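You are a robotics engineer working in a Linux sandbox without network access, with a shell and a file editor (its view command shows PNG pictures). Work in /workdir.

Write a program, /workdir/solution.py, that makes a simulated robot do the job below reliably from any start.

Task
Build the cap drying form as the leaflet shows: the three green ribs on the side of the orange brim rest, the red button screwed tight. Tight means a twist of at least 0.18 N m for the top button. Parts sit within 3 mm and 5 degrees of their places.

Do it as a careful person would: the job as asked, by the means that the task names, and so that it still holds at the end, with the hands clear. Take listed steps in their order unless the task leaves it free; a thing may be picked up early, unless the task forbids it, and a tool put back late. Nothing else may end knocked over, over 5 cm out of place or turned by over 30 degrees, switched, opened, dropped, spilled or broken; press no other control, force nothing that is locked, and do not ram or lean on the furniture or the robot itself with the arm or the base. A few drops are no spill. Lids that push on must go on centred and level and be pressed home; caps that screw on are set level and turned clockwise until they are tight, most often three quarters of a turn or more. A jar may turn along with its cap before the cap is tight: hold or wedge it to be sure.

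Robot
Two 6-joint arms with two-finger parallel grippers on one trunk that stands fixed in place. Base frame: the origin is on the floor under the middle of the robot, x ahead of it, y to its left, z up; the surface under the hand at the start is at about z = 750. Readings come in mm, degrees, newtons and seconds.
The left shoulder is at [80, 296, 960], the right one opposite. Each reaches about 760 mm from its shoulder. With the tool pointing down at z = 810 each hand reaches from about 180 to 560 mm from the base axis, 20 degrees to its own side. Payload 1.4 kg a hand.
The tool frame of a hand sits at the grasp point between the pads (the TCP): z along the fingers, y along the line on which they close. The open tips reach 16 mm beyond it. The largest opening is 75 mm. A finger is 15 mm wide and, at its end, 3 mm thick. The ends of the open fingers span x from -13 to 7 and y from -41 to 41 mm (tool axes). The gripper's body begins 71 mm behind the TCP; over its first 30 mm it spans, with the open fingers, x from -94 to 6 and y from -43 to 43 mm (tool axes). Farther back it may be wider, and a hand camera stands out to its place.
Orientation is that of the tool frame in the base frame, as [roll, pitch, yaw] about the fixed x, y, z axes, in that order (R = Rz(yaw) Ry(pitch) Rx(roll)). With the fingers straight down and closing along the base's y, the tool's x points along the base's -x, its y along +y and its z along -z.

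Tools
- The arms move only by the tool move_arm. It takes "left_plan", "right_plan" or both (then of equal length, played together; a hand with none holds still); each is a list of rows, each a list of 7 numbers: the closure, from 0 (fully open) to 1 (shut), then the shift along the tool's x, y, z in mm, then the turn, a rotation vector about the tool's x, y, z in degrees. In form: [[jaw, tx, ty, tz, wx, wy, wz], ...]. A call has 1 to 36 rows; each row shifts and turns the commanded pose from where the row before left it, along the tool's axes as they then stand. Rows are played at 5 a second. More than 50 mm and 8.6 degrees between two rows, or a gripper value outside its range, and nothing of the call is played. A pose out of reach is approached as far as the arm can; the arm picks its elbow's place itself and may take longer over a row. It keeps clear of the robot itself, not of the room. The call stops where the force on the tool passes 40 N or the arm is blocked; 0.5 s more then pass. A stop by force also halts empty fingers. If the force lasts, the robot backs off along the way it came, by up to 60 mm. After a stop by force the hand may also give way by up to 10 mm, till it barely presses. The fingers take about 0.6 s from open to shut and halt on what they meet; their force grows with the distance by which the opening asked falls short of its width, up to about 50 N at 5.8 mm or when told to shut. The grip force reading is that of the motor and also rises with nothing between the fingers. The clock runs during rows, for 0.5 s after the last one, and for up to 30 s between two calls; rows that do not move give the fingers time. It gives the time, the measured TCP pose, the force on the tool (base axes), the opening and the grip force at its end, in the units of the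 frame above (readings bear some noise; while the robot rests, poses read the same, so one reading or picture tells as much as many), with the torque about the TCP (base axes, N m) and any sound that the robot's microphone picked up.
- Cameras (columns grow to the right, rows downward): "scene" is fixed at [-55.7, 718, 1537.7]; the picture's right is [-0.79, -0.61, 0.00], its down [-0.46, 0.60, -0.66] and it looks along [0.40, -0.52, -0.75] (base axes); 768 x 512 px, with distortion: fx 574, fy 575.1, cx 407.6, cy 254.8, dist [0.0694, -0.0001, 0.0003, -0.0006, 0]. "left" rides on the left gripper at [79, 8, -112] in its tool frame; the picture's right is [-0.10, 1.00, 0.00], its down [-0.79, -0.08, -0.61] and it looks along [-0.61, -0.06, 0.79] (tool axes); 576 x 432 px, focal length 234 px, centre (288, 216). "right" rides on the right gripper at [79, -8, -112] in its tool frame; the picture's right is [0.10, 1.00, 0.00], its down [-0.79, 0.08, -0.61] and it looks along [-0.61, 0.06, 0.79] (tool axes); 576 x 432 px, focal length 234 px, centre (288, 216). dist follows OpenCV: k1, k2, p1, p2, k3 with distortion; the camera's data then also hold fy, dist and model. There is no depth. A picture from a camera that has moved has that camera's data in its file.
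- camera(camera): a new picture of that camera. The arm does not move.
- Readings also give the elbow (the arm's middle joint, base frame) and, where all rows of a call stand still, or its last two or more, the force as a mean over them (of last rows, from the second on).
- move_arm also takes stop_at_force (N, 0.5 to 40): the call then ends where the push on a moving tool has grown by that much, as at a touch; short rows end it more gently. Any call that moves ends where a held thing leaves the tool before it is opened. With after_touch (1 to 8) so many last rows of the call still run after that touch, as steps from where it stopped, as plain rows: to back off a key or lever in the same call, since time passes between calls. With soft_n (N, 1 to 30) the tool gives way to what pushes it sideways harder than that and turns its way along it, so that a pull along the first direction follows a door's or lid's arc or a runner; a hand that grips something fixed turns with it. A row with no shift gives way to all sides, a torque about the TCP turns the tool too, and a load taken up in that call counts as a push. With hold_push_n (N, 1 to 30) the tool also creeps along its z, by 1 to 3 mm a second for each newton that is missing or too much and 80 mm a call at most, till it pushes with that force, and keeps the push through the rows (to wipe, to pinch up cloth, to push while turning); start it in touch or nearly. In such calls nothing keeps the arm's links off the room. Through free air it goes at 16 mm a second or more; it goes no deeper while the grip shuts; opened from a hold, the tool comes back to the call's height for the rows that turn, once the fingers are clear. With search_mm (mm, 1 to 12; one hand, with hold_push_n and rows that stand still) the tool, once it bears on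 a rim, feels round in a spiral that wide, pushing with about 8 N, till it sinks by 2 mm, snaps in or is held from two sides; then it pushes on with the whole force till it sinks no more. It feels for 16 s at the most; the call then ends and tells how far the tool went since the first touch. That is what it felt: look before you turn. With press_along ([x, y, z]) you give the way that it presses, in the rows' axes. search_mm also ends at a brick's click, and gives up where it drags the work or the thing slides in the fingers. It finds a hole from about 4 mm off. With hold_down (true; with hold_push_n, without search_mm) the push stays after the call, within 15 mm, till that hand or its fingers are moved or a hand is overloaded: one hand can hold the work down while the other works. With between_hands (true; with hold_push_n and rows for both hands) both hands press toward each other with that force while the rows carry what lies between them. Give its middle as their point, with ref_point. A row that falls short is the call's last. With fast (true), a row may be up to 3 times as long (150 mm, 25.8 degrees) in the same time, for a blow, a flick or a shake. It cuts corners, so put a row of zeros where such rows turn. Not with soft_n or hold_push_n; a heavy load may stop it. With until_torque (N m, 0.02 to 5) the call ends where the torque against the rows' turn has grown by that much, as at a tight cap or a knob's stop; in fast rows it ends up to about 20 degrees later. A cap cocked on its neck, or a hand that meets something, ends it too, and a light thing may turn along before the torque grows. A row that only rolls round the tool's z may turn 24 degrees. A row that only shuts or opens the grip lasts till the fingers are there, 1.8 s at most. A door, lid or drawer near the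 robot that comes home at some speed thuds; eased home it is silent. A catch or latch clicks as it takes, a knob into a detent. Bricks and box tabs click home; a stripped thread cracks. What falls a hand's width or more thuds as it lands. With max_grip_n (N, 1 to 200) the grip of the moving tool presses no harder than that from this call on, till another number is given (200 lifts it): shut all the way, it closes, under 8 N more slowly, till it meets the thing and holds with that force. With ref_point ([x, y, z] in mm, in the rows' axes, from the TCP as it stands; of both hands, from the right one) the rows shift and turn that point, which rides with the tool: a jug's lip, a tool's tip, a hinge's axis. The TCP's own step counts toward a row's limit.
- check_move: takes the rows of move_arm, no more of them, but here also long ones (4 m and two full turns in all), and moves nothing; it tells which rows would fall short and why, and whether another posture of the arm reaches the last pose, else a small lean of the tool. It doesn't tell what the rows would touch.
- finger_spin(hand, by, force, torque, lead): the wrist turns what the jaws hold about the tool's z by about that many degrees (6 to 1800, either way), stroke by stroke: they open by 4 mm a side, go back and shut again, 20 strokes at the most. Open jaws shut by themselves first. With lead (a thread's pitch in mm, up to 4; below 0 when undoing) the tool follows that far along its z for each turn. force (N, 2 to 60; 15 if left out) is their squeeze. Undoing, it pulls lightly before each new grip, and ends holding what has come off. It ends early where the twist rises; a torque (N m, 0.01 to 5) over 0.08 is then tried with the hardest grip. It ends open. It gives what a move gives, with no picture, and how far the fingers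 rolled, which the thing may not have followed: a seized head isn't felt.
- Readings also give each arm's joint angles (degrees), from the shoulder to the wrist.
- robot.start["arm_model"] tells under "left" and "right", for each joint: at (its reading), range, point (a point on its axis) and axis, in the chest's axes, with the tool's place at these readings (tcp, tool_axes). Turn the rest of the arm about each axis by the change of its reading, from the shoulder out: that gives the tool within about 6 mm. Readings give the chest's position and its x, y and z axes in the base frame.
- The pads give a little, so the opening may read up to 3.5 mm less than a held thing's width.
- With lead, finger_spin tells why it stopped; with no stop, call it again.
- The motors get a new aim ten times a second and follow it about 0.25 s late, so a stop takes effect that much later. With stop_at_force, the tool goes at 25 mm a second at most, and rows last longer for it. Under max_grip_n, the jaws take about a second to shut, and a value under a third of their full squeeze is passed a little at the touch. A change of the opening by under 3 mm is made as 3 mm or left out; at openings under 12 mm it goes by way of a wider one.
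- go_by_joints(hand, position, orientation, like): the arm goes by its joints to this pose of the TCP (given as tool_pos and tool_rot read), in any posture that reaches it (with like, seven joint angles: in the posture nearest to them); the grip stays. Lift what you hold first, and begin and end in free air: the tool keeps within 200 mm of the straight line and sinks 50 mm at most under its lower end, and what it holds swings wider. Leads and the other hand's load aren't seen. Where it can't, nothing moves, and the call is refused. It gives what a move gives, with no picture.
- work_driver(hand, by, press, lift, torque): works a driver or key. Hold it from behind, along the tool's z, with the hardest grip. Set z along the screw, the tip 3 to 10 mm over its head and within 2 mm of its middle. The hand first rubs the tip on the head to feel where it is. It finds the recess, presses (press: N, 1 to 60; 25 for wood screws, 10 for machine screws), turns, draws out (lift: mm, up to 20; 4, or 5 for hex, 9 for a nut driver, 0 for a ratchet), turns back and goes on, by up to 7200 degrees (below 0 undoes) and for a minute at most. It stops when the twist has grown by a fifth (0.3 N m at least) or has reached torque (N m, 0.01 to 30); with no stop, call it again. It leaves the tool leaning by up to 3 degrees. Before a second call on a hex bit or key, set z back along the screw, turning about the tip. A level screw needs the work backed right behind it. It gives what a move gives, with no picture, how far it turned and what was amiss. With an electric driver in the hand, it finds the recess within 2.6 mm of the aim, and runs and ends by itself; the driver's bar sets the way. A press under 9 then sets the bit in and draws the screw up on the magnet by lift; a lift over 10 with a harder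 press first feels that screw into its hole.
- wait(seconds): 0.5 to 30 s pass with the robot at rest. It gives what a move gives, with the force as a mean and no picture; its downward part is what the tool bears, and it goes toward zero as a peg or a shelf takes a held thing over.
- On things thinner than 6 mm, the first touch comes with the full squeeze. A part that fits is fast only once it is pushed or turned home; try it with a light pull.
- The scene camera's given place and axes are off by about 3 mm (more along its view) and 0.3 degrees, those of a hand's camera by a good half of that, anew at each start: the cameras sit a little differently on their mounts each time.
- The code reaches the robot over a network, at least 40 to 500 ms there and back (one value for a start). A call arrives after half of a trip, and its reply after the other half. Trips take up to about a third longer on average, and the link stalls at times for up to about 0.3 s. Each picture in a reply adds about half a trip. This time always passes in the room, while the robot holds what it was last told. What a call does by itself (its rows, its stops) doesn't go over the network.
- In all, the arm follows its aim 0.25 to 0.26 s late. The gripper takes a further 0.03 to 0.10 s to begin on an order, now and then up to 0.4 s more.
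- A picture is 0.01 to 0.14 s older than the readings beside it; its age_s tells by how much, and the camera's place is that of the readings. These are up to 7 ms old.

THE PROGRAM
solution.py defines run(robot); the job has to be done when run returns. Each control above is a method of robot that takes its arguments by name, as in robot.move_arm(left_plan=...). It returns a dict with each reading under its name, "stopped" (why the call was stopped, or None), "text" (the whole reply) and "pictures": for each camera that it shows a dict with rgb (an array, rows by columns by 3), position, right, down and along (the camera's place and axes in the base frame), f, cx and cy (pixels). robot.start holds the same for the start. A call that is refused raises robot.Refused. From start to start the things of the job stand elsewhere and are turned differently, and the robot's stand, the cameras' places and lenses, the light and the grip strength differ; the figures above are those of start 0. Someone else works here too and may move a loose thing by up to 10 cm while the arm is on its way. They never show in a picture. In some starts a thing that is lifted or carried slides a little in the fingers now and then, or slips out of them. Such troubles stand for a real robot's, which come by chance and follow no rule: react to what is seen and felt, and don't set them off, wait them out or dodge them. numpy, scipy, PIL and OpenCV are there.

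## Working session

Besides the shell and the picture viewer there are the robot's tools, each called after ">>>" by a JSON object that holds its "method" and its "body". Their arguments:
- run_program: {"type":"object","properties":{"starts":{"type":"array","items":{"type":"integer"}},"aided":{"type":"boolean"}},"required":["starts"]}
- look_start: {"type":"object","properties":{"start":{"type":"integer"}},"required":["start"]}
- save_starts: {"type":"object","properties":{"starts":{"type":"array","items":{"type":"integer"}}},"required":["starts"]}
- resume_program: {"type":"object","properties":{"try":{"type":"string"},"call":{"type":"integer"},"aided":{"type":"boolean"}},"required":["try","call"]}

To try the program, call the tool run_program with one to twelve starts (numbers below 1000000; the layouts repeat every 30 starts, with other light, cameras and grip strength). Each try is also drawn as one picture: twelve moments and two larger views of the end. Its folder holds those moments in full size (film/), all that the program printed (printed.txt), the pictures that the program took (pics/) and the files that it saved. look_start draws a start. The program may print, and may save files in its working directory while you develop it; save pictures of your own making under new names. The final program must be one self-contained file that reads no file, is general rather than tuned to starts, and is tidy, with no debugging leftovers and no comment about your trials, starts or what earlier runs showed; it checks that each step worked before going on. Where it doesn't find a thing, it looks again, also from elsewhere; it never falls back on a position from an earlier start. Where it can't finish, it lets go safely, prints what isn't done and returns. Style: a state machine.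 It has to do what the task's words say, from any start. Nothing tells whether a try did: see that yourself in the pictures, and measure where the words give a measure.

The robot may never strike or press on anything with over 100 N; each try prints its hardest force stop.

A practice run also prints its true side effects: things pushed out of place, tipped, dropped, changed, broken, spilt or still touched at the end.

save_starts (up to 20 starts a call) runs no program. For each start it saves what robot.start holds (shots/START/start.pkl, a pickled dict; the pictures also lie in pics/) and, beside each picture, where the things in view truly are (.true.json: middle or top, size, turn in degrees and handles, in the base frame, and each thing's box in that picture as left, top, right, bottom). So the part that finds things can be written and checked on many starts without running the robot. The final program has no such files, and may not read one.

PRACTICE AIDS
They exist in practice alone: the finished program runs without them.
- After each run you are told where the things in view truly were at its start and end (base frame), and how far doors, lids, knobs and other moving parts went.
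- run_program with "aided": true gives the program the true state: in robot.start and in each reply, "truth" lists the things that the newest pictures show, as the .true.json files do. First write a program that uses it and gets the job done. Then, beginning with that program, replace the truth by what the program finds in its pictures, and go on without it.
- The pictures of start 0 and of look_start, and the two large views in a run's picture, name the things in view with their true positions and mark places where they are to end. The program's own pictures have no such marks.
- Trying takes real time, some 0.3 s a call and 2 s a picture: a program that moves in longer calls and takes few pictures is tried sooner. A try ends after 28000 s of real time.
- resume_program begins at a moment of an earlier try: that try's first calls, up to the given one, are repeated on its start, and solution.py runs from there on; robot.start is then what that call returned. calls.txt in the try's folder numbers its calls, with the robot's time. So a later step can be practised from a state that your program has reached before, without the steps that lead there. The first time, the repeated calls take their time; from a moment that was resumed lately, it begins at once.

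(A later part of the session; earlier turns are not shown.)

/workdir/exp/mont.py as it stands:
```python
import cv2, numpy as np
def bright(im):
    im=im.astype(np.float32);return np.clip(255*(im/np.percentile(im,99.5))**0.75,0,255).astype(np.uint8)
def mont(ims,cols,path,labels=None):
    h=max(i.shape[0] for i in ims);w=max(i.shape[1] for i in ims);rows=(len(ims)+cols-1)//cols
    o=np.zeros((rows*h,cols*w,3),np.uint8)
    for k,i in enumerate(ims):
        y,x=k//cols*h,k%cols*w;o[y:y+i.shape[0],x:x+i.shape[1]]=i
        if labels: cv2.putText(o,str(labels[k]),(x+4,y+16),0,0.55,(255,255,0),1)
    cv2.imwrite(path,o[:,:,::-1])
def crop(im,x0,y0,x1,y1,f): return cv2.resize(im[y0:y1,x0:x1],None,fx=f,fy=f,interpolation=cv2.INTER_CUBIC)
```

```bash
cd /workdir; cat src/40_world.py src/50_room.py
```

```text
# ---------------------------------------------------------------- the estimate of the world

MIN_EDGE_POINTS, GOOD_FIT, MAX_SURPRISE = 12, 0.5, 6.0
EDGE_NOISE, EDGE_BIAS, EDGE_COUNT = 0.4, 0.15, 40

# An arm's errors: six joint offsets, the wrist's sag, a shift of its base and the slack in its first gear.
ARM_SPREAD = np.array([0.7, 0.5, 0.5, 2.8, 1.6, 3.5, 0.3, 1.8, 1.8, 2.2, 0.1])
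ARM_MEAN = np.array([0, 0, 0, 0, 0, 0, 0.35, 0, 0, -1.3, 0])
GEAR_SLACK = 0.14
DRIFT_SPREAD, DRIFT_LENGTH = np.array([0.7, 0.7, 0.7, 0.22, 0.22, 0.22]), 25.0
WRIST_MASSES = [(3, 0.45, [20, 0, -50]), (4, 0.4, [0, 0, 0]), (5, 0.7, [-5, 0, -70])]


def error_terms(hand, q):
    """How the true joint angles differ from the readings for each of the arm's errors."""
    frames, terms = chain(hand, q), np.eye(6, len(ARM_SPREAD))
    forward = unit(-SIDE[hand] * q[0])
    terms[3, 6] = sum(0.00981 * mass * (apply(frames[k], centre) - frames[3][:3, 3]) @ forward
                      for k, mass, centre in WRIST_MASSES)
    terms[0, 10] = 1
    return terms


@functools.lru_cache(maxsize=None)
def base_terms(hand):
    """How the arm's base seems shifted for each of its errors; the readings are nearly true ahead of the shoulder."""
    q = ik(hand, tool(arm_base(hand) + [340, 0, -110], 0, 0))
    terms = np.eye(3, len(ARM_SPREAD), 7)
    terms[:, :7] = -jacobian(hand, chain(hand, q))[:3] @ error_terms(hand, q)[:, :7]
    return terms


def spatial(T):
    """Maps a small local shift and turn (mm, degrees) of the frame T to a twist about the origin."""
    R, G = T[:3, :3], np.zeros((6, 6))
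    G[:3, :3] = R
    G[3:, 3:] = np.radians(R)
    G[:3, 3:] = np.cross(T[:3, 3], G[3:, 3:].T).T
    return G


def visible(picture, C, points, occluders):
    shown = np.ones(len(points), bool)
    for owner, F, solid, margin in occluders:
        back = inv(F)
        eye = apply(back, C[:3, 3])
        if shown.any() and (owner != picture.name or solid.distance(eye[None])[0] > 5):
            shown[shown] = ~solid.hides(eye, apply(back, points[shown]), margin)
    return shown


Fit = collections.namedtuple('Fit', 'score surprise count state gained')


class Edges:
    """The points of a thing's edges that a camera should see."""


class World:
    """Kalman filter over the things' poses, the arms' errors and the cameras' mounts."""

    def __init__(self, reply):
        self.block, self.x, self.P = {}, np.zeros(0), np.zeros((0, 0))
        self.parent, self.base = {}, {}
        self.joints, self.width, self.mount, self.shape = {}, {}, {}, {}
        self.add('scene', [2.5, 2.5, 5, 0.25, 0.25, 0.25])
        for hand in SIDE:
            self.add(hand + ' arm', ARM_SPREAD)
            self.x[self.block[hand + ' arm']] = ARM_MEAN
            self.add(hand + ' drift', DRIFT_SPREAD)
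            self.add(hand + ' mount', [1.5, 1.5, 2.5, 0.2, 0.2, 0.2])
            self.mount[hand] = inv(read_pose(reply, hand)) @ Picture(hand, reply['pictures'][hand]).given
        self.follow(reply)

    def add(self, name, spread):
        """Starts a part of the state afresh."""
        if name not in self.block:
            n, m = len(self.x), len(spread)
            self.block[name] = slice(n, n + m)
            self.x, self.P = np.pad(self.x, (0, m)), np.pad(self.P, (0, m))
        b = self.block[name]
        self.x[b], self.P[b, :], self.P[:, b] = 0, 0, 0
        self.P[b, b] = np.diag(np.square(spread, dtype=float))

    def loosen(self, name, spread, frame=None):
        """Adds doubt about where a thing is: in its own axes, or about the origin and in the axes of a frame."""
        A = np.eye(6) if frame is None else np.linalg.solve(spatial(self.pose(name)), spatial(frame))
        self.P[self.block[name], self.block[name]] += A @ np.diag(np.square(spread, dtype=float)) @ A.T

    def put(self, name, pose, spread, parent=None, shape=None):
        """Sets where a thing is believed to be, and what it moves with."""
        self.parent[name], self.shape[name] = parent, shape or shape_of(name)
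        self.base[name] = pose if parent is None else inv(self.pose(parent)) @ pose
        self.add(name, spread)

    def forget(self, name):
        self.parent.pop(name, None)

    def fade(self, block, keep, spread):
        self.P[block, :] *= keep
        self.P[:, block] *= keep
        self.P[block, block] += np.diag(np.square(spread) * (1 - keep * keep))

    def follow(self, reply, leads=None):
        """Takes in new readings, and by how much each hand's first joint is told to be ahead of its reading.
        The part of a hand's error that its model misses fades as it travels."""
        for hand in SIDE:
            q = read_joints(reply, hand)
            moved = q - self.joints.get(hand, q)
            keep = math.exp(-np.linalg.norm(moved) / DRIFT_LENGTH)
            self.x[self.block[hand + ' drift']] *= keep
            self.fade(self.block[hand + ' drift'], keep, DRIFT_SPREAD)
            slack = slice(self.block[hand + ' arm'].stop - 1, self.block[hand + ' arm'].stop)
            lead = (leads or {}).get(hand, 0) if abs(moved[0]) > 3 * GEAR_SLACK else 0
            self.x[slack] = np.clip(self.x[slack] - (lead if abs(lead) > 0.2 else moved[0]), -GEAR_SLACK, GEAR_SLACK)
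            self.fade(slack, math.exp(-abs(moved[0]) / 0.6), [0.07])
            self.joints[hand], self.width[hand] = q, reply[hand + '_gripper_width']

    def reading_for(self, hand, T):
        """The joint readings at which the tool truly has this pose, or None."""
        asked = T
        for _ in range(3):
            q = ik(hand, asked)
            if q is None:
                return None
            asked = asked @ inv(self.true_tool(hand, q)) @ T
        return ik(hand, asked)

    def holder(self, name):
        """The hand or the loose thing that the named thing moves with in the end."""
        return name if self.parent.get(name) is None else self.holder(self.parent[name])

    def true_chain(self, hand, q):
        errors = self.x[self.block[hand + ' arm']]
        shift = tr(base_terms(hand) @ errors)
        return [shift @ F for F in chain(hand, q + error_terms(hand, q) @ errors)]

    def true_tool(self, hand, q):
        return self.true_chain(hand, q)[-1] @ from_vec(self.x[self.block[hand + ' drift']])

    def pose(self, name):
        if name in SIDE:
            return self.true_tool(name, self.joints[name])
        T = self.base[name] @ from_vec(self.x[self.block[name]])
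        return T if self.parent[name] is None else self.pose(self.parent[name]) @ T

    def twists(self, name):
        """How the named frame moves with the state."""
        if name in SIDE:
            G, frames = np.zeros((6, len(self.x))), self.true_chain(name, self.joints[name])
            axes = np.radians(joint_axes(name, frames))
            per_joint = np.c_[np.cross([F[:3, 3] for F in frames[:6]], axes), axes].T
            G[:, self.block[name + ' arm']] = per_joint @ error_terms(name, self.joints[name])
            G[:3, self.block[name + ' arm']] += base_terms(name)
            G[:, self.block[name + ' drift']] = spatial(frames[-1])
            return G
        G = np.zeros((6, len(self.x))) if self.parent[name] is None else self.twists(self.parent[name])
        G[:, self.block[name]] += spatial(self.pose(name))
        return G

    def camera(self, picture):
        """The camera's pose, and how it moves with the state."""
        if picture.name in SIDE:
            b, G = self.block[picture.name + ' mount'], self.twists(picture.name)
            C = self.pose(picture.name) @ self.mount[picture.name] @ from_vec(self.x[b])
        else:
            b, G = self.block['scene'], np.zeros((6, len(self.x)))
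            C = picture.given @ from_vec(self.x[b])
        G[:, b] += spatial(C)
        return C, G

    def doubt(self, name, other, frame):
        """The covariance of a thing's pose relative to another, about the origin and in the axes of a frame."""
        G = np.linalg.solve(spatial(frame), self.twists(name) - self.twists(other))
        return G @ self.P @ G.T

    def occluders(self):
        """(name, pose, solid, margin) of all that can hide something."""
        out = [('shelf', np.eye(4), SHELF, 0.0)]
        for name in self.parent:
            T = self.pose(name)
            out += [(name, T, solid, -0.4) for solid in self.shape[name].solids]
        for hand in SIDE:
            frames, T = self.true_chain(hand, self.joints[hand]), self.pose(hand)
            out += [(hand, T @ place, solid, 1.5) for place, solid in hand_solids(hand, self.width[hand])]
            out += [(hand, frames[k], solid, 3.0) for k, solid in LINKS]
        return out

    @staticmethod
    def edges(shape, T, picture, C, occluders):
        """The edge points of a shape at the pose T that the camera at C should see."""
        sight = normalised(apply(inv(T), C[:3, 3]) - shape.points)
        first, second = (shape.first * sight).sum(1), (shape.second * sight).sum(1)
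        outline = (first > 0) != (second > 0)
        pick = np.flatnonzero(outline | (shape.sharp & (first > 0) & (second > 0)))
        local = inv(C) @ T
        X = apply(local, shape.points[pick])
        pixel = picture.project(X)
        tangent = picture.project(X + 0.1 * shape.along[pick] @ local[:3, :3].T) - pixel
        span = np.linalg.norm(tangent, axis=1) * 10 * shape.length[pick]
        keep = (X[:, 2] > 25) & picture.inside(pixel) & (np.diff(np.floor(np.cumsum(span) / 2.5), prepend=0) > 0)
        pick, X, pixel, tangent = pick[keep], X[keep], pixel[keep], tangent[keep]
        world = apply(C, X)
        shown = visible(picture, C, world, occluders)
        edges = Edges()
        pick, X, edges.pixel, edges.world = pick[shown], X[shown], pixel[shown], world[shown]
        normal = normalised(tangent[shown][:, ::-1] * [1, -1])
        rim = np.where((np.abs(shape.first[pick, 2]) < 0.5)[:, None], shape.first[pick], shape.second[pick])
        outward = np.where(shape.hole[pick, None], rim, shape.first[pick] + shape.second[pick])
        bulge = picture.project(X + 0.1 * outward @ local[:3, :3].T) - edges.pixel
        edges.normal = normal * np.where((bulge * normal).sum(1) < 0, -1, 1)[:, None]
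        edges.index, edges.paint, edges.bounding = pick, shape.paint[pick], (outline | shape.hole)[pick]
        flow = np.stack([np.c_[np.tile(axis, (len(X), 1)), -(X[:, :2] @ axis) / X[:, 2]] / X[:, 2:] @ C[:3, :3].T
                         for axis in np.diag(picture.focal)], 1)
        edges.flow = np.dstack([flow, np.cross(edges.world[:, None], flow)])
        edges.jacobian = np.einsum('ij,ijk->ik', edges.normal, edges.flow)
        return edges

    def view(self, picture, name):
        """The thing's edges in the picture, and how it moves relative to the camera with the state."""
        C, camera = self.camera(picture)
        return self.edges(self.shape[name], self.pose(name), picture, C, self.occluders()), self.twists(name) - camera

    def starts(self, picture, edges, G):
        """Likely displacements of the edge points, from a coarse search as wide as the estimate's doubt."""
        values, vectors = np.linalg.eigh(G @ self.P @ G.T)
        modes = edges.flow @ (vectors * np.sqrt(values.clip(0)))
        doubt = np.sqrt((modes ** 2).sum(-1)).max()
        if doubt < 1.2:
            return [np.zeros(2)], doubt
        u, sizes, _ = np.linalg.svd((modes - modes.mean(0)).reshape(-1, 6), full_matrices=False)
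        warps = [np.zeros_like(edges.pixel)]
        for mode in (u * sizes).T[:2].reshape(2, -1, 2):
            size = np.sqrt((mode ** 2).sum(1).mean())
            if size > 1.2:
                warps = [warp + share * mode for warp in warps
                         for share in ((0, -0.8, 0.8, -1.7, 1.7) if size > 3 else (0, -1.3, 1.3))]
        reach = 2 * math.ceil(min(3 * np.sqrt((modes.mean(0) ** 2).sum(-1)).max() + 1, 44) / 2)
        return picture.best_shifts(edges, reach, warps, 3), doubt

    def refine(self, picture, name, edges, G, shift, spreads):
        """Fits the edges from one start, changing nothing."""
        start = self.x.copy()
        for spread in spreads:
            offset, quality = picture.measure(edges, shift, spread)
            J = np.c_[edges.jacobian, edges.bounding]
            target = offset + edges.jacobian @ G @ (self.x - start)
            miss = offset - (edges.normal * shift).sum(1)
            PG = self.P @ G.T
            prior = np.pad(G @ PG, (0, 1))
            prior[6, 6] = EDGE_BIAS ** 2
            for scale in (spread, 0.5 * spread, 0.4 * spread):
                weight = quality / (1 + (miss / scale) ** 2) ** 2
                weight = weight / EDGE_NOISE ** 2 / (1 + weight.sum() / EDGE_COUNT)
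                H = J.T @ (weight[:, None] * J)
                gain = np.linalg.solve(np.eye(7) + H @ prior, np.c_[H, J.T @ (weight * target)])
                miss = target - J @ prior @ gain[:, 7]
            score = float((np.minimum(quality / 0.25, 1) * np.exp(-0.5 * (miss / 0.7) ** 2)).mean())
            self.x = start + PG @ gain[:6, 7]
            (edges, G), shift = self.view(picture, name), np.zeros(2)
            if len(edges.index) < MIN_EDGE_POINTS:
                score = 0.0
                break
        state, self.x = self.x, start
        surprise = math.sqrt(max(gain[:6, 7] @ prior[:6, :6] @ gain[:6, 7], 0))
        return Fit(score if surprise < MAX_SURPRISE else 0.0, surprise, len(miss), state, PG @ gain[:6, :6] @ PG.T)

    def fit(self, picture, name, near=False):
        """The best fit of a thing to the picture, or None if too little of it is in view.
        With near, it is looked for only within a few pixels."""
        edges, G = self.view(picture, name)
        if len(edges.index) < MIN_EDGE_POINTS:
            return None
        shifts, doubt = (picture.best_shifts(edges, 4, [np.zeros(2)], 1), 3) if near else self.starts(picture, edges, G)
        spreads = (3.0, 2.0, 1.5, 1.0, 1.0) if doubt > 2.5 else (1.5, 1.0, 1.0)
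        fits = [self.refine(picture, name, edges, G, shift, spreads) for shift in shifts or [np.zeros(2)]]
        return max(fits, key=lambda fit: fit.score - 0.005 * fit.surprise ** 2)

    def accept(self, fit):
        self.x, self.P = fit.state, self.P - (fit.gained + fit.gained.T) / 2


# ---------------------------------------------------------------- free room and paths

# Room that belongs to the leaflet, the cap box and the cleaning things, in the rib board's frame.
KEEP_OUT = [Solid(np.vstack([box(-620, 0, 190, 500, 0, 1), box(-620, 0, 270, 500, 329, 330)])),
            Solid(box(-1000, -650, -40, 500, 0, 110)), Solid(box(125, 700, 40, 500, 0, 40)),
            Solid(box(290, 700, 40, 500, 0, 80)), Solid(box(100, 700, 330, 600, 0, 300))]
TRAVEL_GAP = 28


@functools.lru_cache(maxsize=None)
def cloud_of(solid, step):
    return solid.cloud(step)


class Room:
    """What one arm, with what it carries, has to keep clear of."""

    def __init__(self, world, hand, ignore=(), width=None, load=None):
        self.world, self.hand = world, hand
        bodies = [(T, solid) for name, T, solid, _ in world.occluders()
                  if name not in ignore and world.holder(name) != hand]
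        if 'board' in world.parent:
            bodies += [(world.pose('board'), solid) for solid in KEEP_OUT]
        self.floor = TABLE_Z + (0 if 'foot' in world.parent and 'board' in world.parent else STUD_TOP)
        self.planes, self.low, self.high = [], np.zeros((0, 3)), np.zeros((0, 3))
        self.add(bodies)
        self.links = [(k, cloud_of(solid, 30)) for k, solid in LINKS]
        if load is None:
            load = [(name, inv(world.pose(hand)) @ world.pose(name)) for name in world.parent
                    if world.parent[name] == hand and name not in ignore]
        self.equip(world.width[hand] if width is None else width, load)

    def add(self, bodies):
        for T, solid in bodies:
            corners = apply(T, solid.corners)
            self.planes.append(solid.planes @ inv(T))
            self.low, self.high = np.vstack([self.low, corners.min(0)]), np.vstack([self.high, corners.max(0)])

    def equip(self, width, load=()):
        """Sets the opening of the jaws, and the things in them as (name, pose in the tool's frame)."""
        parts = hand_solids(self.hand, width) + [(T, solid) for name, T in load for solid in shape_of(name).solids]
        self.cloud = np.vstack([apply(T, cloud_of(solid, 10)) for T, solid in parts])

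    def points_gap(self, points, enough=60):
        gap = min(enough, points[:, 2].min() - self.floor)
        apart = np.maximum(self.low - points.max(0), points.min(0) - self.high).max(1)
        for k in np.argsort(apart):
            if apart[k] >= gap:
                break
            reach = max(gap, 0)
            near = points[((points > self.low[k] - reach) & (points < self.high[k] + reach)).all(1)]
            if len(near):
                gap = min(gap, (near @ self.planes[k][:, :3].T + self.planes[k][:, 3]).max(1).min())
        return gap

    def tool_gap(self, T, enough=60):
        return self.points_gap(apply(T, self.cloud), enough)

    def gap(self, q, enough=60):
        """The least distance from everything at these joint readings."""
        if joint_margin(q) < 0:
            return -99.0
        frames = self.world.true_chain(self.hand, q)
        gap = self.tool_gap(self.world.true_tool(self.hand, q), enough)
        return self.points_gap(np.vstack([apply(frames[k], cloud) for k, cloud in self.links]), gap)

    def between(self, a, b):
        """Joint readings on the way from a to b, close enough together for checking."""
        n = int(np.abs((b - a) * [1, 1, 1, 0.6, 0.5, 0.4]).max() / 1.5) + 1
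        return [a + (b - a) * k / n for k in range(1, n + 1)]

    def path(self, start, goal):
        """Joint readings, closely spaced, that lead from start to goal well clear of everything; or None."""
        ends = [(fk(self.hand, q), self.gap(q)) for q in (start, goal)]

        def clear(q, slope):
            T = fk(self.hand, q)
            need = min([TRAVEL_GAP] + [gap - 2 + slope * np.linalg.norm(T[:3, 3] - E[:3, 3]) for E, gap in ends])
            return self.gap(q, need) >= need

        random = np.random.default_rng(0)
        for slope, count in ((0.25, 0), (0.2, 60), (0.08, 160)):
            nodes = [start, goal] + [q for q in self.waypoints(ends, count, random) if clear(q, slope)]
            cost = np.linalg.norm((np.array(nodes)[:, None] - nodes) * [1, 1, 1, 0.6, 0.5, 0.4], axis=2) + 3
            checked = set()
            for _ in range(150):
                before = dijkstra(cost, indices=1, return_predecessors=True)[1]
                if before[0] < 0:
                    break
                route = [0]
                while route[-1] != 1:
                    route.append(before[route[-1]])
                legs = list(zip(route, route[1:]))
                for i, j in (leg for leg in legs if leg not in checked):
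                    steps = self.between(nodes[i], nodes[j])
                    if not all(clear(q, slope) for q in steps[::4] + steps):
                        cost[i, j] = cost[j, i] = 0
                        break
                    checked.add((i, j))
                else:
                    return [q for i, j in legs for q in self.between(nodes[i], nodes[j])]
        return None

    def waypoints(self, ends, count, random):
        poses = []
        for T, _ in ends:
            for rise in (35, 80, 140, 200):
                poses += [tr(0, 0, rise) @ T @ ry(-tilt) for tilt in (0, 15, 30)]
            poses += [tr(0, 0, 0.5 * back) @ T @ tr(0, 0, -back) for back in (30, 70)]
        for turn_ in range(-20, 71, 15):
            azimuth = -SIDE[self.hand] * turn_
            poses += [tool(arm_base(self.hand) + reach * unit(azimuth) + [0, 0, rise], azimuth, 35)
                      for reach in (300, 420) for rise in (60, 150)]
        for _ in range(count):
            poses.append(ends[random.integers(2)][0] @ from_vec(random.normal(0, [70, 70, 70, 20, 20, 30])))
        return [q for q in (ik(self.hand, T) for T in poses) if joint_margin(q) > 2]
```

```bash
cd /workdir; cat src/55_eyes.py src/60_arms.py
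```

```text
# ---------------------------------------------------------------- looking and finding

FIND_FIT = 0.62
DULL_PAINTS = ('slate', 'black', 'white')
WORK_AREA = np.array([[150, -450], [820, 760]])
TABLE_POINTS = at_height(grid(420, 20) * [0.45, 1] + [440, 130], TABLE_Z)
PERIOD = {'foot': 0, 'sleeve': 0, 'collar': 0, 'disc': 0, 'button': 0, 'plate': 90}


def turns(name, step):
    """Turns about a thing's z that give all the ways in which it can look different."""
    return [rz(angle) for angle in np.arange(0, PERIOD.get(kind(name), 360) or 1, step)]


class Eyes:
    def __init__(self, robot, world):
        self.robot, self.world = robot, world
        self.table_samples = collections.defaultdict(list)

    def picture(self, camera, data=None):
        picture = Picture(camera, data or self.robot.camera(camera=camera)['pictures'][camera])
        samples = self.table_samples[camera]
        if sum(map(len, samples)) < 3000:
            samples.append(self.table_in(picture))
        colours = np.vstack(samples)
        picture.balance(np.median(colours if len(colours) else picture.raw.reshape(-1, 3), 0))
        return picture

    def table_in(self, picture):
        """Colours of the bare table: the bluer, middling bright part of what is seen at its level."""
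        C = self.world.camera(picture)[0]
        X = apply(inv(C), TABLE_POINTS)
        pixels = picture.project(X)
        shown = (X[:, 2] > 50) & picture.inside(pixels, 30)
        shown[shown] = visible(picture, C, TABLE_POINTS[shown], self.world.occluders())
        if shown.sum() < 40:
            return np.zeros((0, 3))
        colours = picture.sample(picture.raw, pixels[shown][:, None])[:, 0]
        tones = tone(colours / 90)
        middle = np.median(tones[:, 0])
        blueness = np.where(np.abs(tones[:, 0] - middle) < 0.5, tones[:, 2] - tones[:, 1], -9)
        return colours[blueness > np.percentile(blueness, 85) - 0.12]

    def update(self, picture, names):
        """Fits the named things to the picture. Returns the fits; None for what is out of view."""
        fits = {}
        for name in names:
            fits[name] = self.world.fit(picture, name)
            if fits[name] and fits[name].score >= GOOD_FIT:
                self.world.accept(fits[name])
        return fits

    def look(self, camera, names):
        return self.update(self.picture(camera), names)

    def seeds(self, picture, C, shape, height):
        """Places on the table where the picture shows about the right amount of the shape's paints."""
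        corners = np.vstack([solid.corners for solid in shape.solids])
        size = math.sqrt(np.ptp(corners[:, 0]) * np.ptp(corners[:, 1]))
        paints = [paint for paint in np.unique(shape.paint) if PAINTS[paint] != 'metal']
        found = []
        for pixel, area in picture.blobs(paints, 3 if size < 80 else 15):
            point = self.on_level(picture, C, pixel, height)
            share = area / (size * picture.focal[0] / np.linalg.norm(point - C[:3, 3])) ** 2
            if 0.06 < share < 4 and self.in_work_area(point):
                found.append((abs(math.log(share / 0.8)), point))
        return [point for _, point in sorted(found, key=lambda seed: seed[0])[:4]]

    @staticmethod
    def on_level(picture, C, pixel, height):
        ray = C[:3, :3] @ picture.ray(pixel)
        return C[:3, 3] + ray * (height - C[2, 3]) / min(ray[2], -0.01)

    def in_work_area(self, point):
        if not ((point[:2] > WORK_AREA[0]) & (point[:2] < WORK_AREA[1])).all():
            return False
        return 'board' not in self.world.parent or all(
            solid.distance(apply(inv(self.world.pose('board')), [point]))[0] > -10 for solid in KEEP_OUT)

    def search(self, picture, name, rests, spread, shape=None):
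        """Looks for a thing anywhere in the picture, lying in one of these poses but for a shift along the table.
        Returns the fit if it is found."""
        world, shape = self.world, shape or shape_of(name)
        world.forget(name)
        C, others = world.camera(picture)[0], world.occluders()
        middle = shape.points[shape.paint != PAINTS.index('metal')].mean(0)
        height, shifts = apply(rests[0], middle)[2], grid(24, 3.0)

        def own_edges(T):
            return world.edges(shape, T, picture, C, [(name, T, solid, -0.4) for solid in shape.solids])

        def guesses(seeds, poses):
            found = []
            for seed, rest in itertools.product(seeds, poses):
                edges = own_edges(tr(*(seed - apply(rest, middle))[:2], 0) @ rest)
                if len(edges.index) >= MIN_EDGE_POINTS:
                    scores = picture.rate_shifts(edges, 0, shifts, 2.5)
                    pixel = picture.project(apply(inv(C), seed)) + shifts[scores.argmax()]
                    point = self.on_level(picture, C, pixel, height)
                    if picture.inside(pixel, 25) and self.in_work_area(point) and all(
                            solid.distance(apply(inv(F), [point]))[0] > 0 for _, F, solid, _ in others):
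                        found.append((scores.max(), point, tr(*(point - apply(rest, middle))[:2], 0) @ rest))
            return sorted(found, key=lambda guess: -guess[0])

        seeds = self.seeds(picture, C, shape, height)
        if PAINTS[shape.paint[0]] in DULL_PAINTS:
            points = np.array([self.on_level(picture, C, pixel, height) for pixel in grid(400, 44) + picture.centre
                               if picture.inside(pixel, 20)])
            points = [point for point in points[visible(picture, C, points, others)] if self.in_work_area(point)]
            seeds += [point for _, point, _ in guesses(points, rests[::len(rests) // 3 + 1])[:4]]
        fits, tried = [], []
        for _, _, T in guesses(seeds, rests):
            if len(tried) < 6 and all(np.abs(to_vec(inv(T) @ other)).max() > 7 for other in tried):
                tried.append(T)
                world.put(name, T, spread, shape=shape)
                fit = world.fit(picture, name, near=True)
                if fit and fit.count > 0.55 * len(own_edges(T).index):
                    fits.append((fit, T))
        world.forget(name)
        fit, T = max(fits, key=lambda entry: entry[0].score - 0.005 * entry[0].surprise ** 2, default=(None, None))
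        if fit is None or fit.score < FIND_FIT:
            return None
        world.put(name, T, spread, shape=shape)
        world.accept(fit)
        return fit


# ---------------------------------------------------------------- moving the arms

# Friction lets a joint stand off its aim by this much either way (degrees), give or take the scatter.
PLAY, SCATTER = np.array([0.33, 0.8, 0.45, 0.55, 0.48, 0.36]), 0.12
MAX_OPENING = 75.0
PARKED = {hand: ik(hand, tool([250, 430 * side, 1050], 30 * side, 30)) for hand, side in SIDE.items()}
JOINT_SETS = [list(joints) for n in range(1, 7) for joints in itertools.combinations(range(6), n)]


class Trouble(Exception):
    """A step didn't work."""


class Arm:
    """One arm. Keeps track of its aim, and of how far friction and weight hold each joint off that aim."""

    def __init__(self, robot, world, hand):
        self.robot, self.world, self.hand, self.reply = robot, world, hand, robot.start
        self.opening = MAX_OPENING
        self.aim, self.taken, self.bias = self.joints, np.zeros(6), np.zeros(6)

    @property
    def joints(self):
        return self.world.joints[self.hand]

    @property
    def pose(self):
        return self.world.pose(self.hand)

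    def take_in(self, reply):
        self.reply = reply
        self.world.follow(reply, {self.hand: self.aim[0] - reply[self.hand + '_joint angles'][0]})

    def anchor(self):
        """Makes the present pose the arm's aim. For free air only."""
        T = fk(self.hand, self.joints)
        try:
            reply = self.robot.go_by_joints(hand=self.hand, position=T[:3, 3].tolist(), orientation=Rotation.from_matrix(
                T[:3, :3]).as_euler('xyz', degrees=True).tolist())
        except self.robot.Refused:
            return
        self.aim = self.joints
        self.take_in(reply)

    def send(self, aims, **options):
        """Plays joint aims as rows. Returns why they were cut short, or None."""
        rows = [self.aim]
        for aim in aims:
            last = rows[-1]
            step = to_vec(inv(fk(self.hand, last)) @ fk(self.hand, aim))
            n = int(max(np.linalg.norm(step[:3]) / 46, np.linalg.norm(step[3:]) / 8)) + 1
            rows += [last + (aim - last) * k / n for k in range(1, n + 1)]
        for first in range(0, len(rows) - 1, 36):
            part = rows[first:first + 37]
            poses = [fk(self.hand, q) for q in part]
            plan = [[1 - self.opening / MAX_OPENING] + to_vec(inv(A) @ B).tolist() for A, B in zip(poses, poses[1:])]
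            try:
                reply = self.robot.move_arm(**{self.hand + '_plan': plan}, **options)
            except self.robot.Refused as refusal:
                raise Trouble(f'a move was refused: {refusal}')
            for step in np.diff(part, axis=0):
                self.taken = np.clip(self.taken + step, -PLAY, PLAY)
            self.aim = part[-1]
            self.take_in(reply)
            if reply['stopped'] or 'out of reach' in reply['text']:
                self.aim, self.taken = self.joints, np.zeros(6)
                return reply['stopped'] or 'out of reach'
        return None

    def aims_for(self, path, take_up=True):
        """Aims that lead the joints through these readings against their friction."""
        aims, last, taken = [], self.joints, self.taken
        for q in path:
            needed = np.where(np.abs(q - last) > 0.02, np.sign(q - last) * PLAY, taken)
            if take_up and (needed != taken).any():
                aims.append(last + self.bias + needed)
            aims.append(q + self.bias + needed)
            last, taken = q, needed
        return aims

    def guide(self, path, take_up=True, trust=0.5, **options):
        """Follows these readings. By the share trust, what the joints then miss is put down to weight."""
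        stop = self.send(self.aims_for(path, take_up), **options)
        if stop:
            raise Trouble(f'the {self.hand} arm was stopped: {stop}')
        self.bias = np.clip(self.bias + trust * (self.aim - self.joints - self.taken - self.bias), -2.5, 2.5)

    def line(self, goal, step=8.0, start=None):
        """Readings along the straight way to this true pose of the tool."""
        start = self.pose if start is None else start
        move = to_vec(inv(start) @ goal)
        n = int(max(np.linalg.norm(move[:3]), 3 * np.linalg.norm(move[3:])) / step) + 1
        path = [self.world.reading_for(self.hand, blend(start, goal, k / n)) for k in range(1, n + 1)]
        if min(map(joint_margin, path)) < 0.5:
            raise Trouble(f'a pose is beyond the reach of the {self.hand} arm')
        return path

    def slide(self, goal, step=8.0, **options):
        self.guide(self.line(goal, step), **options)

    def correction(self, goal, point, weights):
        """The joint moves that bring a point of the tool nearest to where the goal wants it, seeing that every joint
        that moves adds some scatter; None if it is best to stay. The weights are for shifts and turns in base axes."""
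        frames = self.world.true_chain(self.hand, self.joints)
        J = jacobian(self.hand, frames[:6] + [self.pose @ tr(point)]) * np.array(weights)[:, None]
        miss = np.r_[apply(goal, point) - apply(self.pose, point), to_vec(goal @ inv(self.pose))[3:]] * weights
        least, best = miss @ miss, None
        for joints in JOINT_SETS:
            move = np.linalg.solve(J[:, joints].T @ J[:, joints] + 0.05 * np.eye(len(joints)), J[:, joints].T @ miss)
            left = ((miss - J[:, joints] @ move) ** 2).sum() + SCATTER ** 2 * (J[:, joints] ** 2).sum()
            if left < least:
                least, best = left, np.zeros(6)
                best[joints] = move
        return best

    def creep(self, goal, point=(0, 0, 0), weights=(1, 1, 1, 1, 1, 1), tries=3):
        """Closes in on a near pose of the tool in a few small moves."""
        for _ in range(tries):
            move = self.correction(goal, point, weights)
            if move is None:
                break
            self.nudge(move)

    def nudge(self, move):
        """Turns some of the joints a little, and leaves the aims of the others alone."""
        moving = move != 0
        aims = [np.where(moving, aim, self.aim) for aim in self.aims_for([self.joints + move])]
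        stop = self.send(aims)
        if stop:
            raise Trouble(f'the {self.hand} arm was stopped: {stop}')
        self.bias = np.clip(self.bias + 0.5 * moving * (self.aim - self.joints - self.taken - self.bias), -2.5, 2.5)

    def travel(self, goal, room=None):
        """Goes to these joint readings through free room, the more slowly the nearer it is to anything."""
        room = room or Room(self.world, self.hand)
        path = room.path(self.joints, goal)
        if path is None:
            raise Trouble(f'no free way for the {self.hand} arm')
        rows, last = [], fk(self.hand, self.joints)
        for q, ahead in zip(path, path[1:]):
            step, pace = to_vec(inv(last) @ fk(self.hand, ahead)), np.clip(room.gap(q) / 60, 0.25, 1)
            if max(np.linalg.norm(step[:3]) / 38, np.linalg.norm(step[3:]) / 7) > pace:
                last = fk(self.hand, q)
                rows.append(q)
        self.guide(rows + [goal], take_up=False, trust=0.8)

    def travel_to(self, T, room=None):
        q = self.world.reading_for(self.hand, T)
        if joint_margin(q) < 0.5:
            raise Trouble(f'a pose is beyond the reach of the {self.hand} arm')
        self.travel(q, room)

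    def park(self):
        if np.abs(self.joints - PARKED[self.hand]).max() > 4:
            self.travel(PARKED[self.hand])

    def jaws(self, opening, **options):
        """Opens or shuts the jaws where the arm stands. Returns the opening then read."""
        self.opening = float(np.clip(opening, 0, MAX_OPENING))
        self.send([self.aim] * 2, **options)
        return self.world.width[self.hand]
```

```bash
cd /workdir; cat src/65_plans.py; cat exp/ov.py exp/dev.py exp/bf.py
```

```text
# ---------------------------------------------------------------- choosing hands and grasps

GRIP_WIDTH = {'foot': 12.0, 'sleeve': 27.8, 'brim': 29.4, 'collar': 32.0, 'plate': 29.2, 'green': 5.9, 'yellow': 5.9,
              'disc': 51.8, 'button': 27.6}
TIP_FLOOR = {'sleeve': 20.0, 'brim': 3.7, 'plate': PLATE_THICKNESS}
SLOTS = [tr(0, 0, PLATE_THICKNESS) @ rz(45 * k) for k in range(8)]
RIB_WAYS_IN = [tr(14, 0, 36), tr(8, 0, 22)]
RELAY_COST = 60.0

# grasp: the tool in the part's frame; seat: the part's place on its parent; way_in: where it is brought to first,
# from the seat; lift: how far over the seat it has to be let go; slot, onward: a rib's slot, and its next one.
Move = collections.namedtuple('Move', 'cost name hand grasp parent seat way_in lift slot onward', defaults=(0, None, None))


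def cheapest(moves):
    return min((move for move in moves if move and move.cost < math.inf), key=lambda move: move.cost, default=None)


def is_rib(name):
    return kind(name) in ('green', 'yellow')


def wide_open(name):
    return min(GRIP_WIDTH[kind(name)] + (22 if is_rib(name) else 30), MAX_OPENING)


def rise(name):
    """How far over its grasp the open hand waits."""
    return 42 if is_rib(name) else 38


def grasps(name):
    """(cost, tool pose in the part's frame), leaving out those that a turn of the part's own symmetry gives."""
    if is_rib(name):
        return [(abs(tilt - 10) / 30 + z / 12 - 5, tool([x, 0, z], azimuth, tilt))
                for azimuth in (0, 180) for tilt in range(-20, 41, 10) for x, z in ((56, 60), (50, 74))]
    return [(0.0, tool([-4, 0, TIP_FLOOR.get(name, 0) + 2.5 + unit(tilt) @ [16, 7, 0]], 0, tilt))
            for tilt in (12, 20, 28, 36, 42, 48, 54, 62)]


def symmetries(name):
    return [rz(angle) for angle in range(0, 360, 360 if is_rib(name) else 90 if name in ('brim', 'plate') else 20)]


def strain(room, T, need=3.5):
    """How awkward a tool pose is for the arm; infinite if it can't be taken with this much room to spare."""
    if joint_margin(ik(room.hand, T)) < -4:
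        return math.inf
    q = room.world.reading_for(room.hand, T)
    margin = joint_margin(q)
    if margin < 5 or q[2] < 33 or abs(q[4] - 90) > 70:
        return math.inf
    gap = room.gap(q, 25)
    return math.inf if gap < need else 3 * need / gap + 10 / margin + 15 / (q[2] - 26) + ((q[4] - 90) / 60) ** 2


def total_strain(room, poses):
    total = 0.0
    for T, need in poses:
        total += strain(room, T, need)
        if total == math.inf:
            break
    return total


def pick_strain(room, name, T):
    return total_strain(room, [(tr(0, 0, 3) @ T, 3.5), (tr(0, 0, rise(name)) @ T, 8)])


def empty_room(world, hand, width, ignore=()):
    """The room round an empty hand while the other one is out of the way."""
    return Room(world, hand, ignore=(OTHER[hand], *ignore), width=width, load=[])


def lowest_lift(room, T, top):
    """How near to the tool pose T the hand can come down along the post."""
    lift = top
    while lift > 0 and strain(room, tr(0, 0, max(lift - 7, 0) + 3) @ T) < math.inf:
        lift = max(lift - 7, 0)
    return lift


def plan_stacking(world, name, height, hands=SIDE):
    """The best way to bring a part onto the post, with its underside at this height in the end; or None."""
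    foot, source, moves = world.pose('foot'), world.pose(name), []
    stack = ['foot'] + [part for part in world.parent if world.holder(part) == 'foot']
    around = empty_room(world, 'left', 0, stack + [name])
    body = np.vstack([cloud_of(solid, 10) for solid in shape_of(name).solids])
    way_in, entry = STUD_TOP + 18 - height, max(SHOULDER - height, 0)
    for hand in hands:
        picking, placing = empty_room(world, hand, wide_open(name)), empty_room(world, hand, GRIP_WIDTH[name], [name])
        picking.floor = min(BOARD_Z, source[2, 3])
        for _, grasp in grasps(name):
            cost, turn_ = min(((pick_strain(picking, name, source @ S @ grasp), S) for S in symmetries(name)),
                              key=lambda option: option[0])
            for S in symmetries(name) if cost < math.inf else []:
                seat = tr(0, 0, height) @ S @ inv(turn_)
                T = foot @ seat @ turn_ @ grasp
                more = total_strain(placing, [(tr(0, 0, way_in) @ T, 8), (tr(0, 0, entry + 3) @ T, 3.5)])
                if more < math.inf and around.points_gap(apply(foot @ seat, body)) > 10:
                    moves.append(Move(cost + more, name, hand, turn_ @ grasp, 'foot', seat, tr(0, 0, way_in), entry))
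    best = None
    for move in sorted(moves, key=lambda move: move.cost):
        if best is None or move.cost < best.cost:
            room = empty_room(world, move.hand, GRIP_WIDTH[name], [name])
            lift = lowest_lift(room, foot @ move.seat @ move.grasp, move.lift)
            if best is None or move.cost + lift / 12 < best.cost:
                best = move._replace(cost=move.cost + lift / 12, lift=lift)
    return best


class RibPlanner:
    """Which rib goes into which slot, and how. A slot that no grasp reaches directly is served by way of another."""

    def __init__(self, world, name):
        self.world, self.name, self.grasps = world, name, grasps(name)
        self.open_rooms = {hand: empty_room(world, hand, wide_open(name)) for hand in SIDE}

    def picks(self, T):
        """The cost of taking a rib at this pose, for each hand and grasp."""
        return np.array([[cost + pick_strain(self.open_rooms[hand], self.name, T @ grasp) for cost, grasp in self.grasps]
                         for hand in SIDE])

    def places(self, slot, filled):
        """The cost of setting a rib into a slot between the filled ones, for each hand, grasp and way in."""
        plate = self.world.pose('plate')
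        costs = []
        for hand in SIDE:
            room = empty_room(self.world, hand, 16)
            room.add([(plate @ SLOTS[k], SHAPES['green'].solids[0]) for k in filled if k != slot])
            for _, grasp in self.grasps:
                seated = strain(room, plate @ SLOTS[slot] @ grasp)
                costs.append([seated + (seated < math.inf and strain(room, plate @ SLOTS[slot] @ way @ grasp, 6) + 2 * k)
                              for k, way in enumerate(RIB_WAYS_IN)])
        return np.reshape(costs, (len(SIDE), len(self.grasps), -1))

    def move(self, name, picks, slot, places):
        costs = picks[..., None] + places
        hand, grasp, way = np.unravel_index(costs.argmin(), costs.shape)
        return Move(costs.min(), name, list(SIDE)[hand], self.grasps[grasp][1], 'plate', SLOTS[slot], RIB_WAYS_IN[way],
                    slot=slot)

    def relay(self, name, picks, target, free):
        """The first of two moves that bring a rib into the target slot by way of a free one."""
        last, moves = self.places(target, []), []
        for slot in set(free) - {target}:
            first = self.move(name, picks, slot, self.places(slot, []))
            if first.cost < math.inf:
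                onward = (self.picks(self.world.pose('plate') @ SLOTS[slot])[..., None] + last).min()
                moves.append(first._replace(cost=first.cost + onward, onward=target))
        return cheapest(moves)

    def next_move(self, ribs, targets, free):
        """The first move of the best way to fill the target slots with these ribs, the hardest first; or None."""
        picks = [self.picks(self.world.pose(name)) for name in ribs]
        crowded = [self.places(slot, targets) for slot in targets]
        direct = [[self.move(name, pick, slot, places) for slot, places in zip(targets, crowded)]
                  for name, pick in zip(ribs, picks)]
        costs = np.array([[min(move.cost, RELAY_COST) for move in row] for row in direct])
        for i, j in sorted(zip(*linear_sum_assignment(costs)), key=lambda pair: -costs[pair]):
            move = direct[i][j] if costs[i, j] < RELAY_COST else self.relay(ribs[i], picks[i], targets[j], free)
            if move:
                return move
        return None

import sys;sys.path.insert(0,'/workdir/exp')
import pickle,json,glob,time,os
from mont import *
for f in sorted(glob.glob('/workdir/src/*.py')): exec(compile(open(f).read(),f,'exec'))
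np.set_printoptions(precision=2,suppress=True,linewidth=200)
cv2.setNumThreads(1)
exec(open('/workdir/exp/dev.py').read())
def all_truth(s):
    out=[]
    for c in ('scene','left','right'):
        for t in json.load(open(f'/workdir/shots/{s}/pics/000_{c}.true.json'))['things']:
            if not any(u['name']==t['name'] and np.linalg.norm(np.subtract(u['centre'],t['centre']))<3 for u in out): out.append(t)
    return out
def start_of(s): return pickle.load(open(f'/workdir/shots/{s}/start.pkl','rb'))
NAMES={'form foot':'foot','long sleeve':'sleeve','short collar':'collar','crown disc':'disc','top button':'button','band plate':'plate','brim rest':'brim','green rib':'green','yellow rib':'yellow','rib board':'board'}
def truth_poses(tt):
    out={};ribs=[]
    for t in tt:
        n=NAMES.get(t['name'])
        if n is None: continue
        T=tr(t['centre'][0],t['centre'][1],t['foot_top_z'][0])@rz(t['yaw'])
        if n in('green','yellow'): ribs.append((n,T@tr(-52.5,0,12)));continue
        if n=='brim': T=T@rz(-90)@tr(-61.5,0,0)
        out[n]=T
    if 'board' not in out and ribs:
        out['board']=min((T for n,T in ribs if n=='green'),key=lambda T:T[0,3])@inv(HOLDERS[0])
    if 'board' in out:
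        for n,H in zip(RIBS,HOLDERS): out[n]=out['board']@H
    return out
def bright(im):
    im=im.astype(np.float32);return np.clip(255*(im/np.percentile(im,99.5))**0.75,0,255).astype(np.uint8)
def draw(w,pic,names,f=2,solids=False):
    im=cv2.resize(bright(pic.raw),None,fx=f,fy=f,interpolation=cv2.INTER_CUBIC);C=w.camera(pic)[0];oc=w.occluders()
    for n in names:
        e=w.edges(w.shape[n],w.pose(n),pic,C,oc)
        if len(e.index)==0: continue
        off,q=pic.measure(e,np.zeros(2),1.0)
        for p,o,qq in zip(e.pixel,off,q):
            cv2.circle(im,tuple(np.int32(((p+.5)*f-.5)*8)),7,(0,255,0) if abs(o)<.8 and qq>.2 else (255,0,0),-1,cv2.LINE_AA,3)
    if solids:
        for o,F,s,m in oc:
            X=apply(inv(C)@F,s.corners)
            if o in SIDE and X[:,2].min()>10: cv2.polylines(im,[cv2.convexHull(np.int32((pic.project(X)+.5)*f))],True,(0,255,255),1)
    return im
exec(open('/workdir/exp/ov.py').read())
def fake_world(s):
    st=start_of(s);w=World(st);P=truth_poses(all_truth(s))
    for h in SIDE: w.joints[h]=PARKED[h];w.x[w.block[h+' arm']]=0
    for n,T in P.items(): w.put(n,T,[1]*6)
    return w,P
DX,DY,XMIN=map(float,sys.argv[1:4])
def one(s):
    w,P=fake_world(s);B=P['board'];t0=time.time()
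    p=apply(B,[-DY,DX,0]);p[0]=max(p[0],300,60+math.sqrt(max(XMIN**2-(300-p[1])**2,0)));F=tr(p)@rz(yaw(P['foot']));w.put('foot',F,[1]*6)
    line=f"{s} {p[0]:.0f},{p[1]:.0f} "
    def tilt(g): return round(math.degrees(math.acos(-g[2,2])))
    for n in('sleeve','brim','collar','plate'):
        m=plan_stacking(w,n,SEAT_HEIGHT[n])
        if m is None: line+=n+' NONE ';w.put(n,F@tr(0,0,SEAT_HEIGHT[n]),[1]*6,'foot');continue
        w.put(n,F@m.seat,[1]*6,'foot');line+=f"{n[0]}:{m.hand[0]}{tilt(m.grasp)}/{m.lift:.0f} "
    d=yaw(w.pose('brim'))-yaw(w.pose('plate'));g=[round((d+a)/45)%8 for a in(-45,0,45)];at={};line+=f"dir{yaw(w.pose('brim')):.0f} "
    for col,tg in(('green',g),('yellow',[k for k in range(8) if k not in g])):
        m=None
        for it in range(12):
            ribs=[n for n in RIBS if kind(n)==col and at.get(n) not in tg];targets=[k for k in tg if k not in at.values()]
            if m and m.onward is not None: ribs,targets=[m.name],[m.onward]
            if not ribs: break
            m=RibPlanner(w,ribs[0]).next_move(ribs,targets,[k for k in range(8) if k not in at.values()])
            if m is None: line+='NONE'+str([round(yaw(w.pose('plate')@SLOTS[k])) for k in targets]);break
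            at[m.name]=m.slot;w.put(m.name,w.pose('plate')@m.seat,[1]*6,'plate');line+=m.hand[0]+('>' if m.onward is not None else f"{m.cost:.0f} ")
        line+='| '
    for n,h in(('disc',SHOULDER),('button',SHOULDER+10)):
        m=plan_stacking(w,n,h)
        if m is None: line+=n+' NONE ';continue
        w.put(n,F@m.seat,[1]*6,'foot');line+=f"{n[0]}:{m.hand[0]}{tilt(m.grasp)} "
    return line+f"{time.time()-t0:.0f}s"
if __name__=='__main__':
    from multiprocessing import Pool
    with Pool(2) as pool: print('\n'.join(pool.map(one,[int(a) for a in sys.argv[4:]] or range(30),1)))
```

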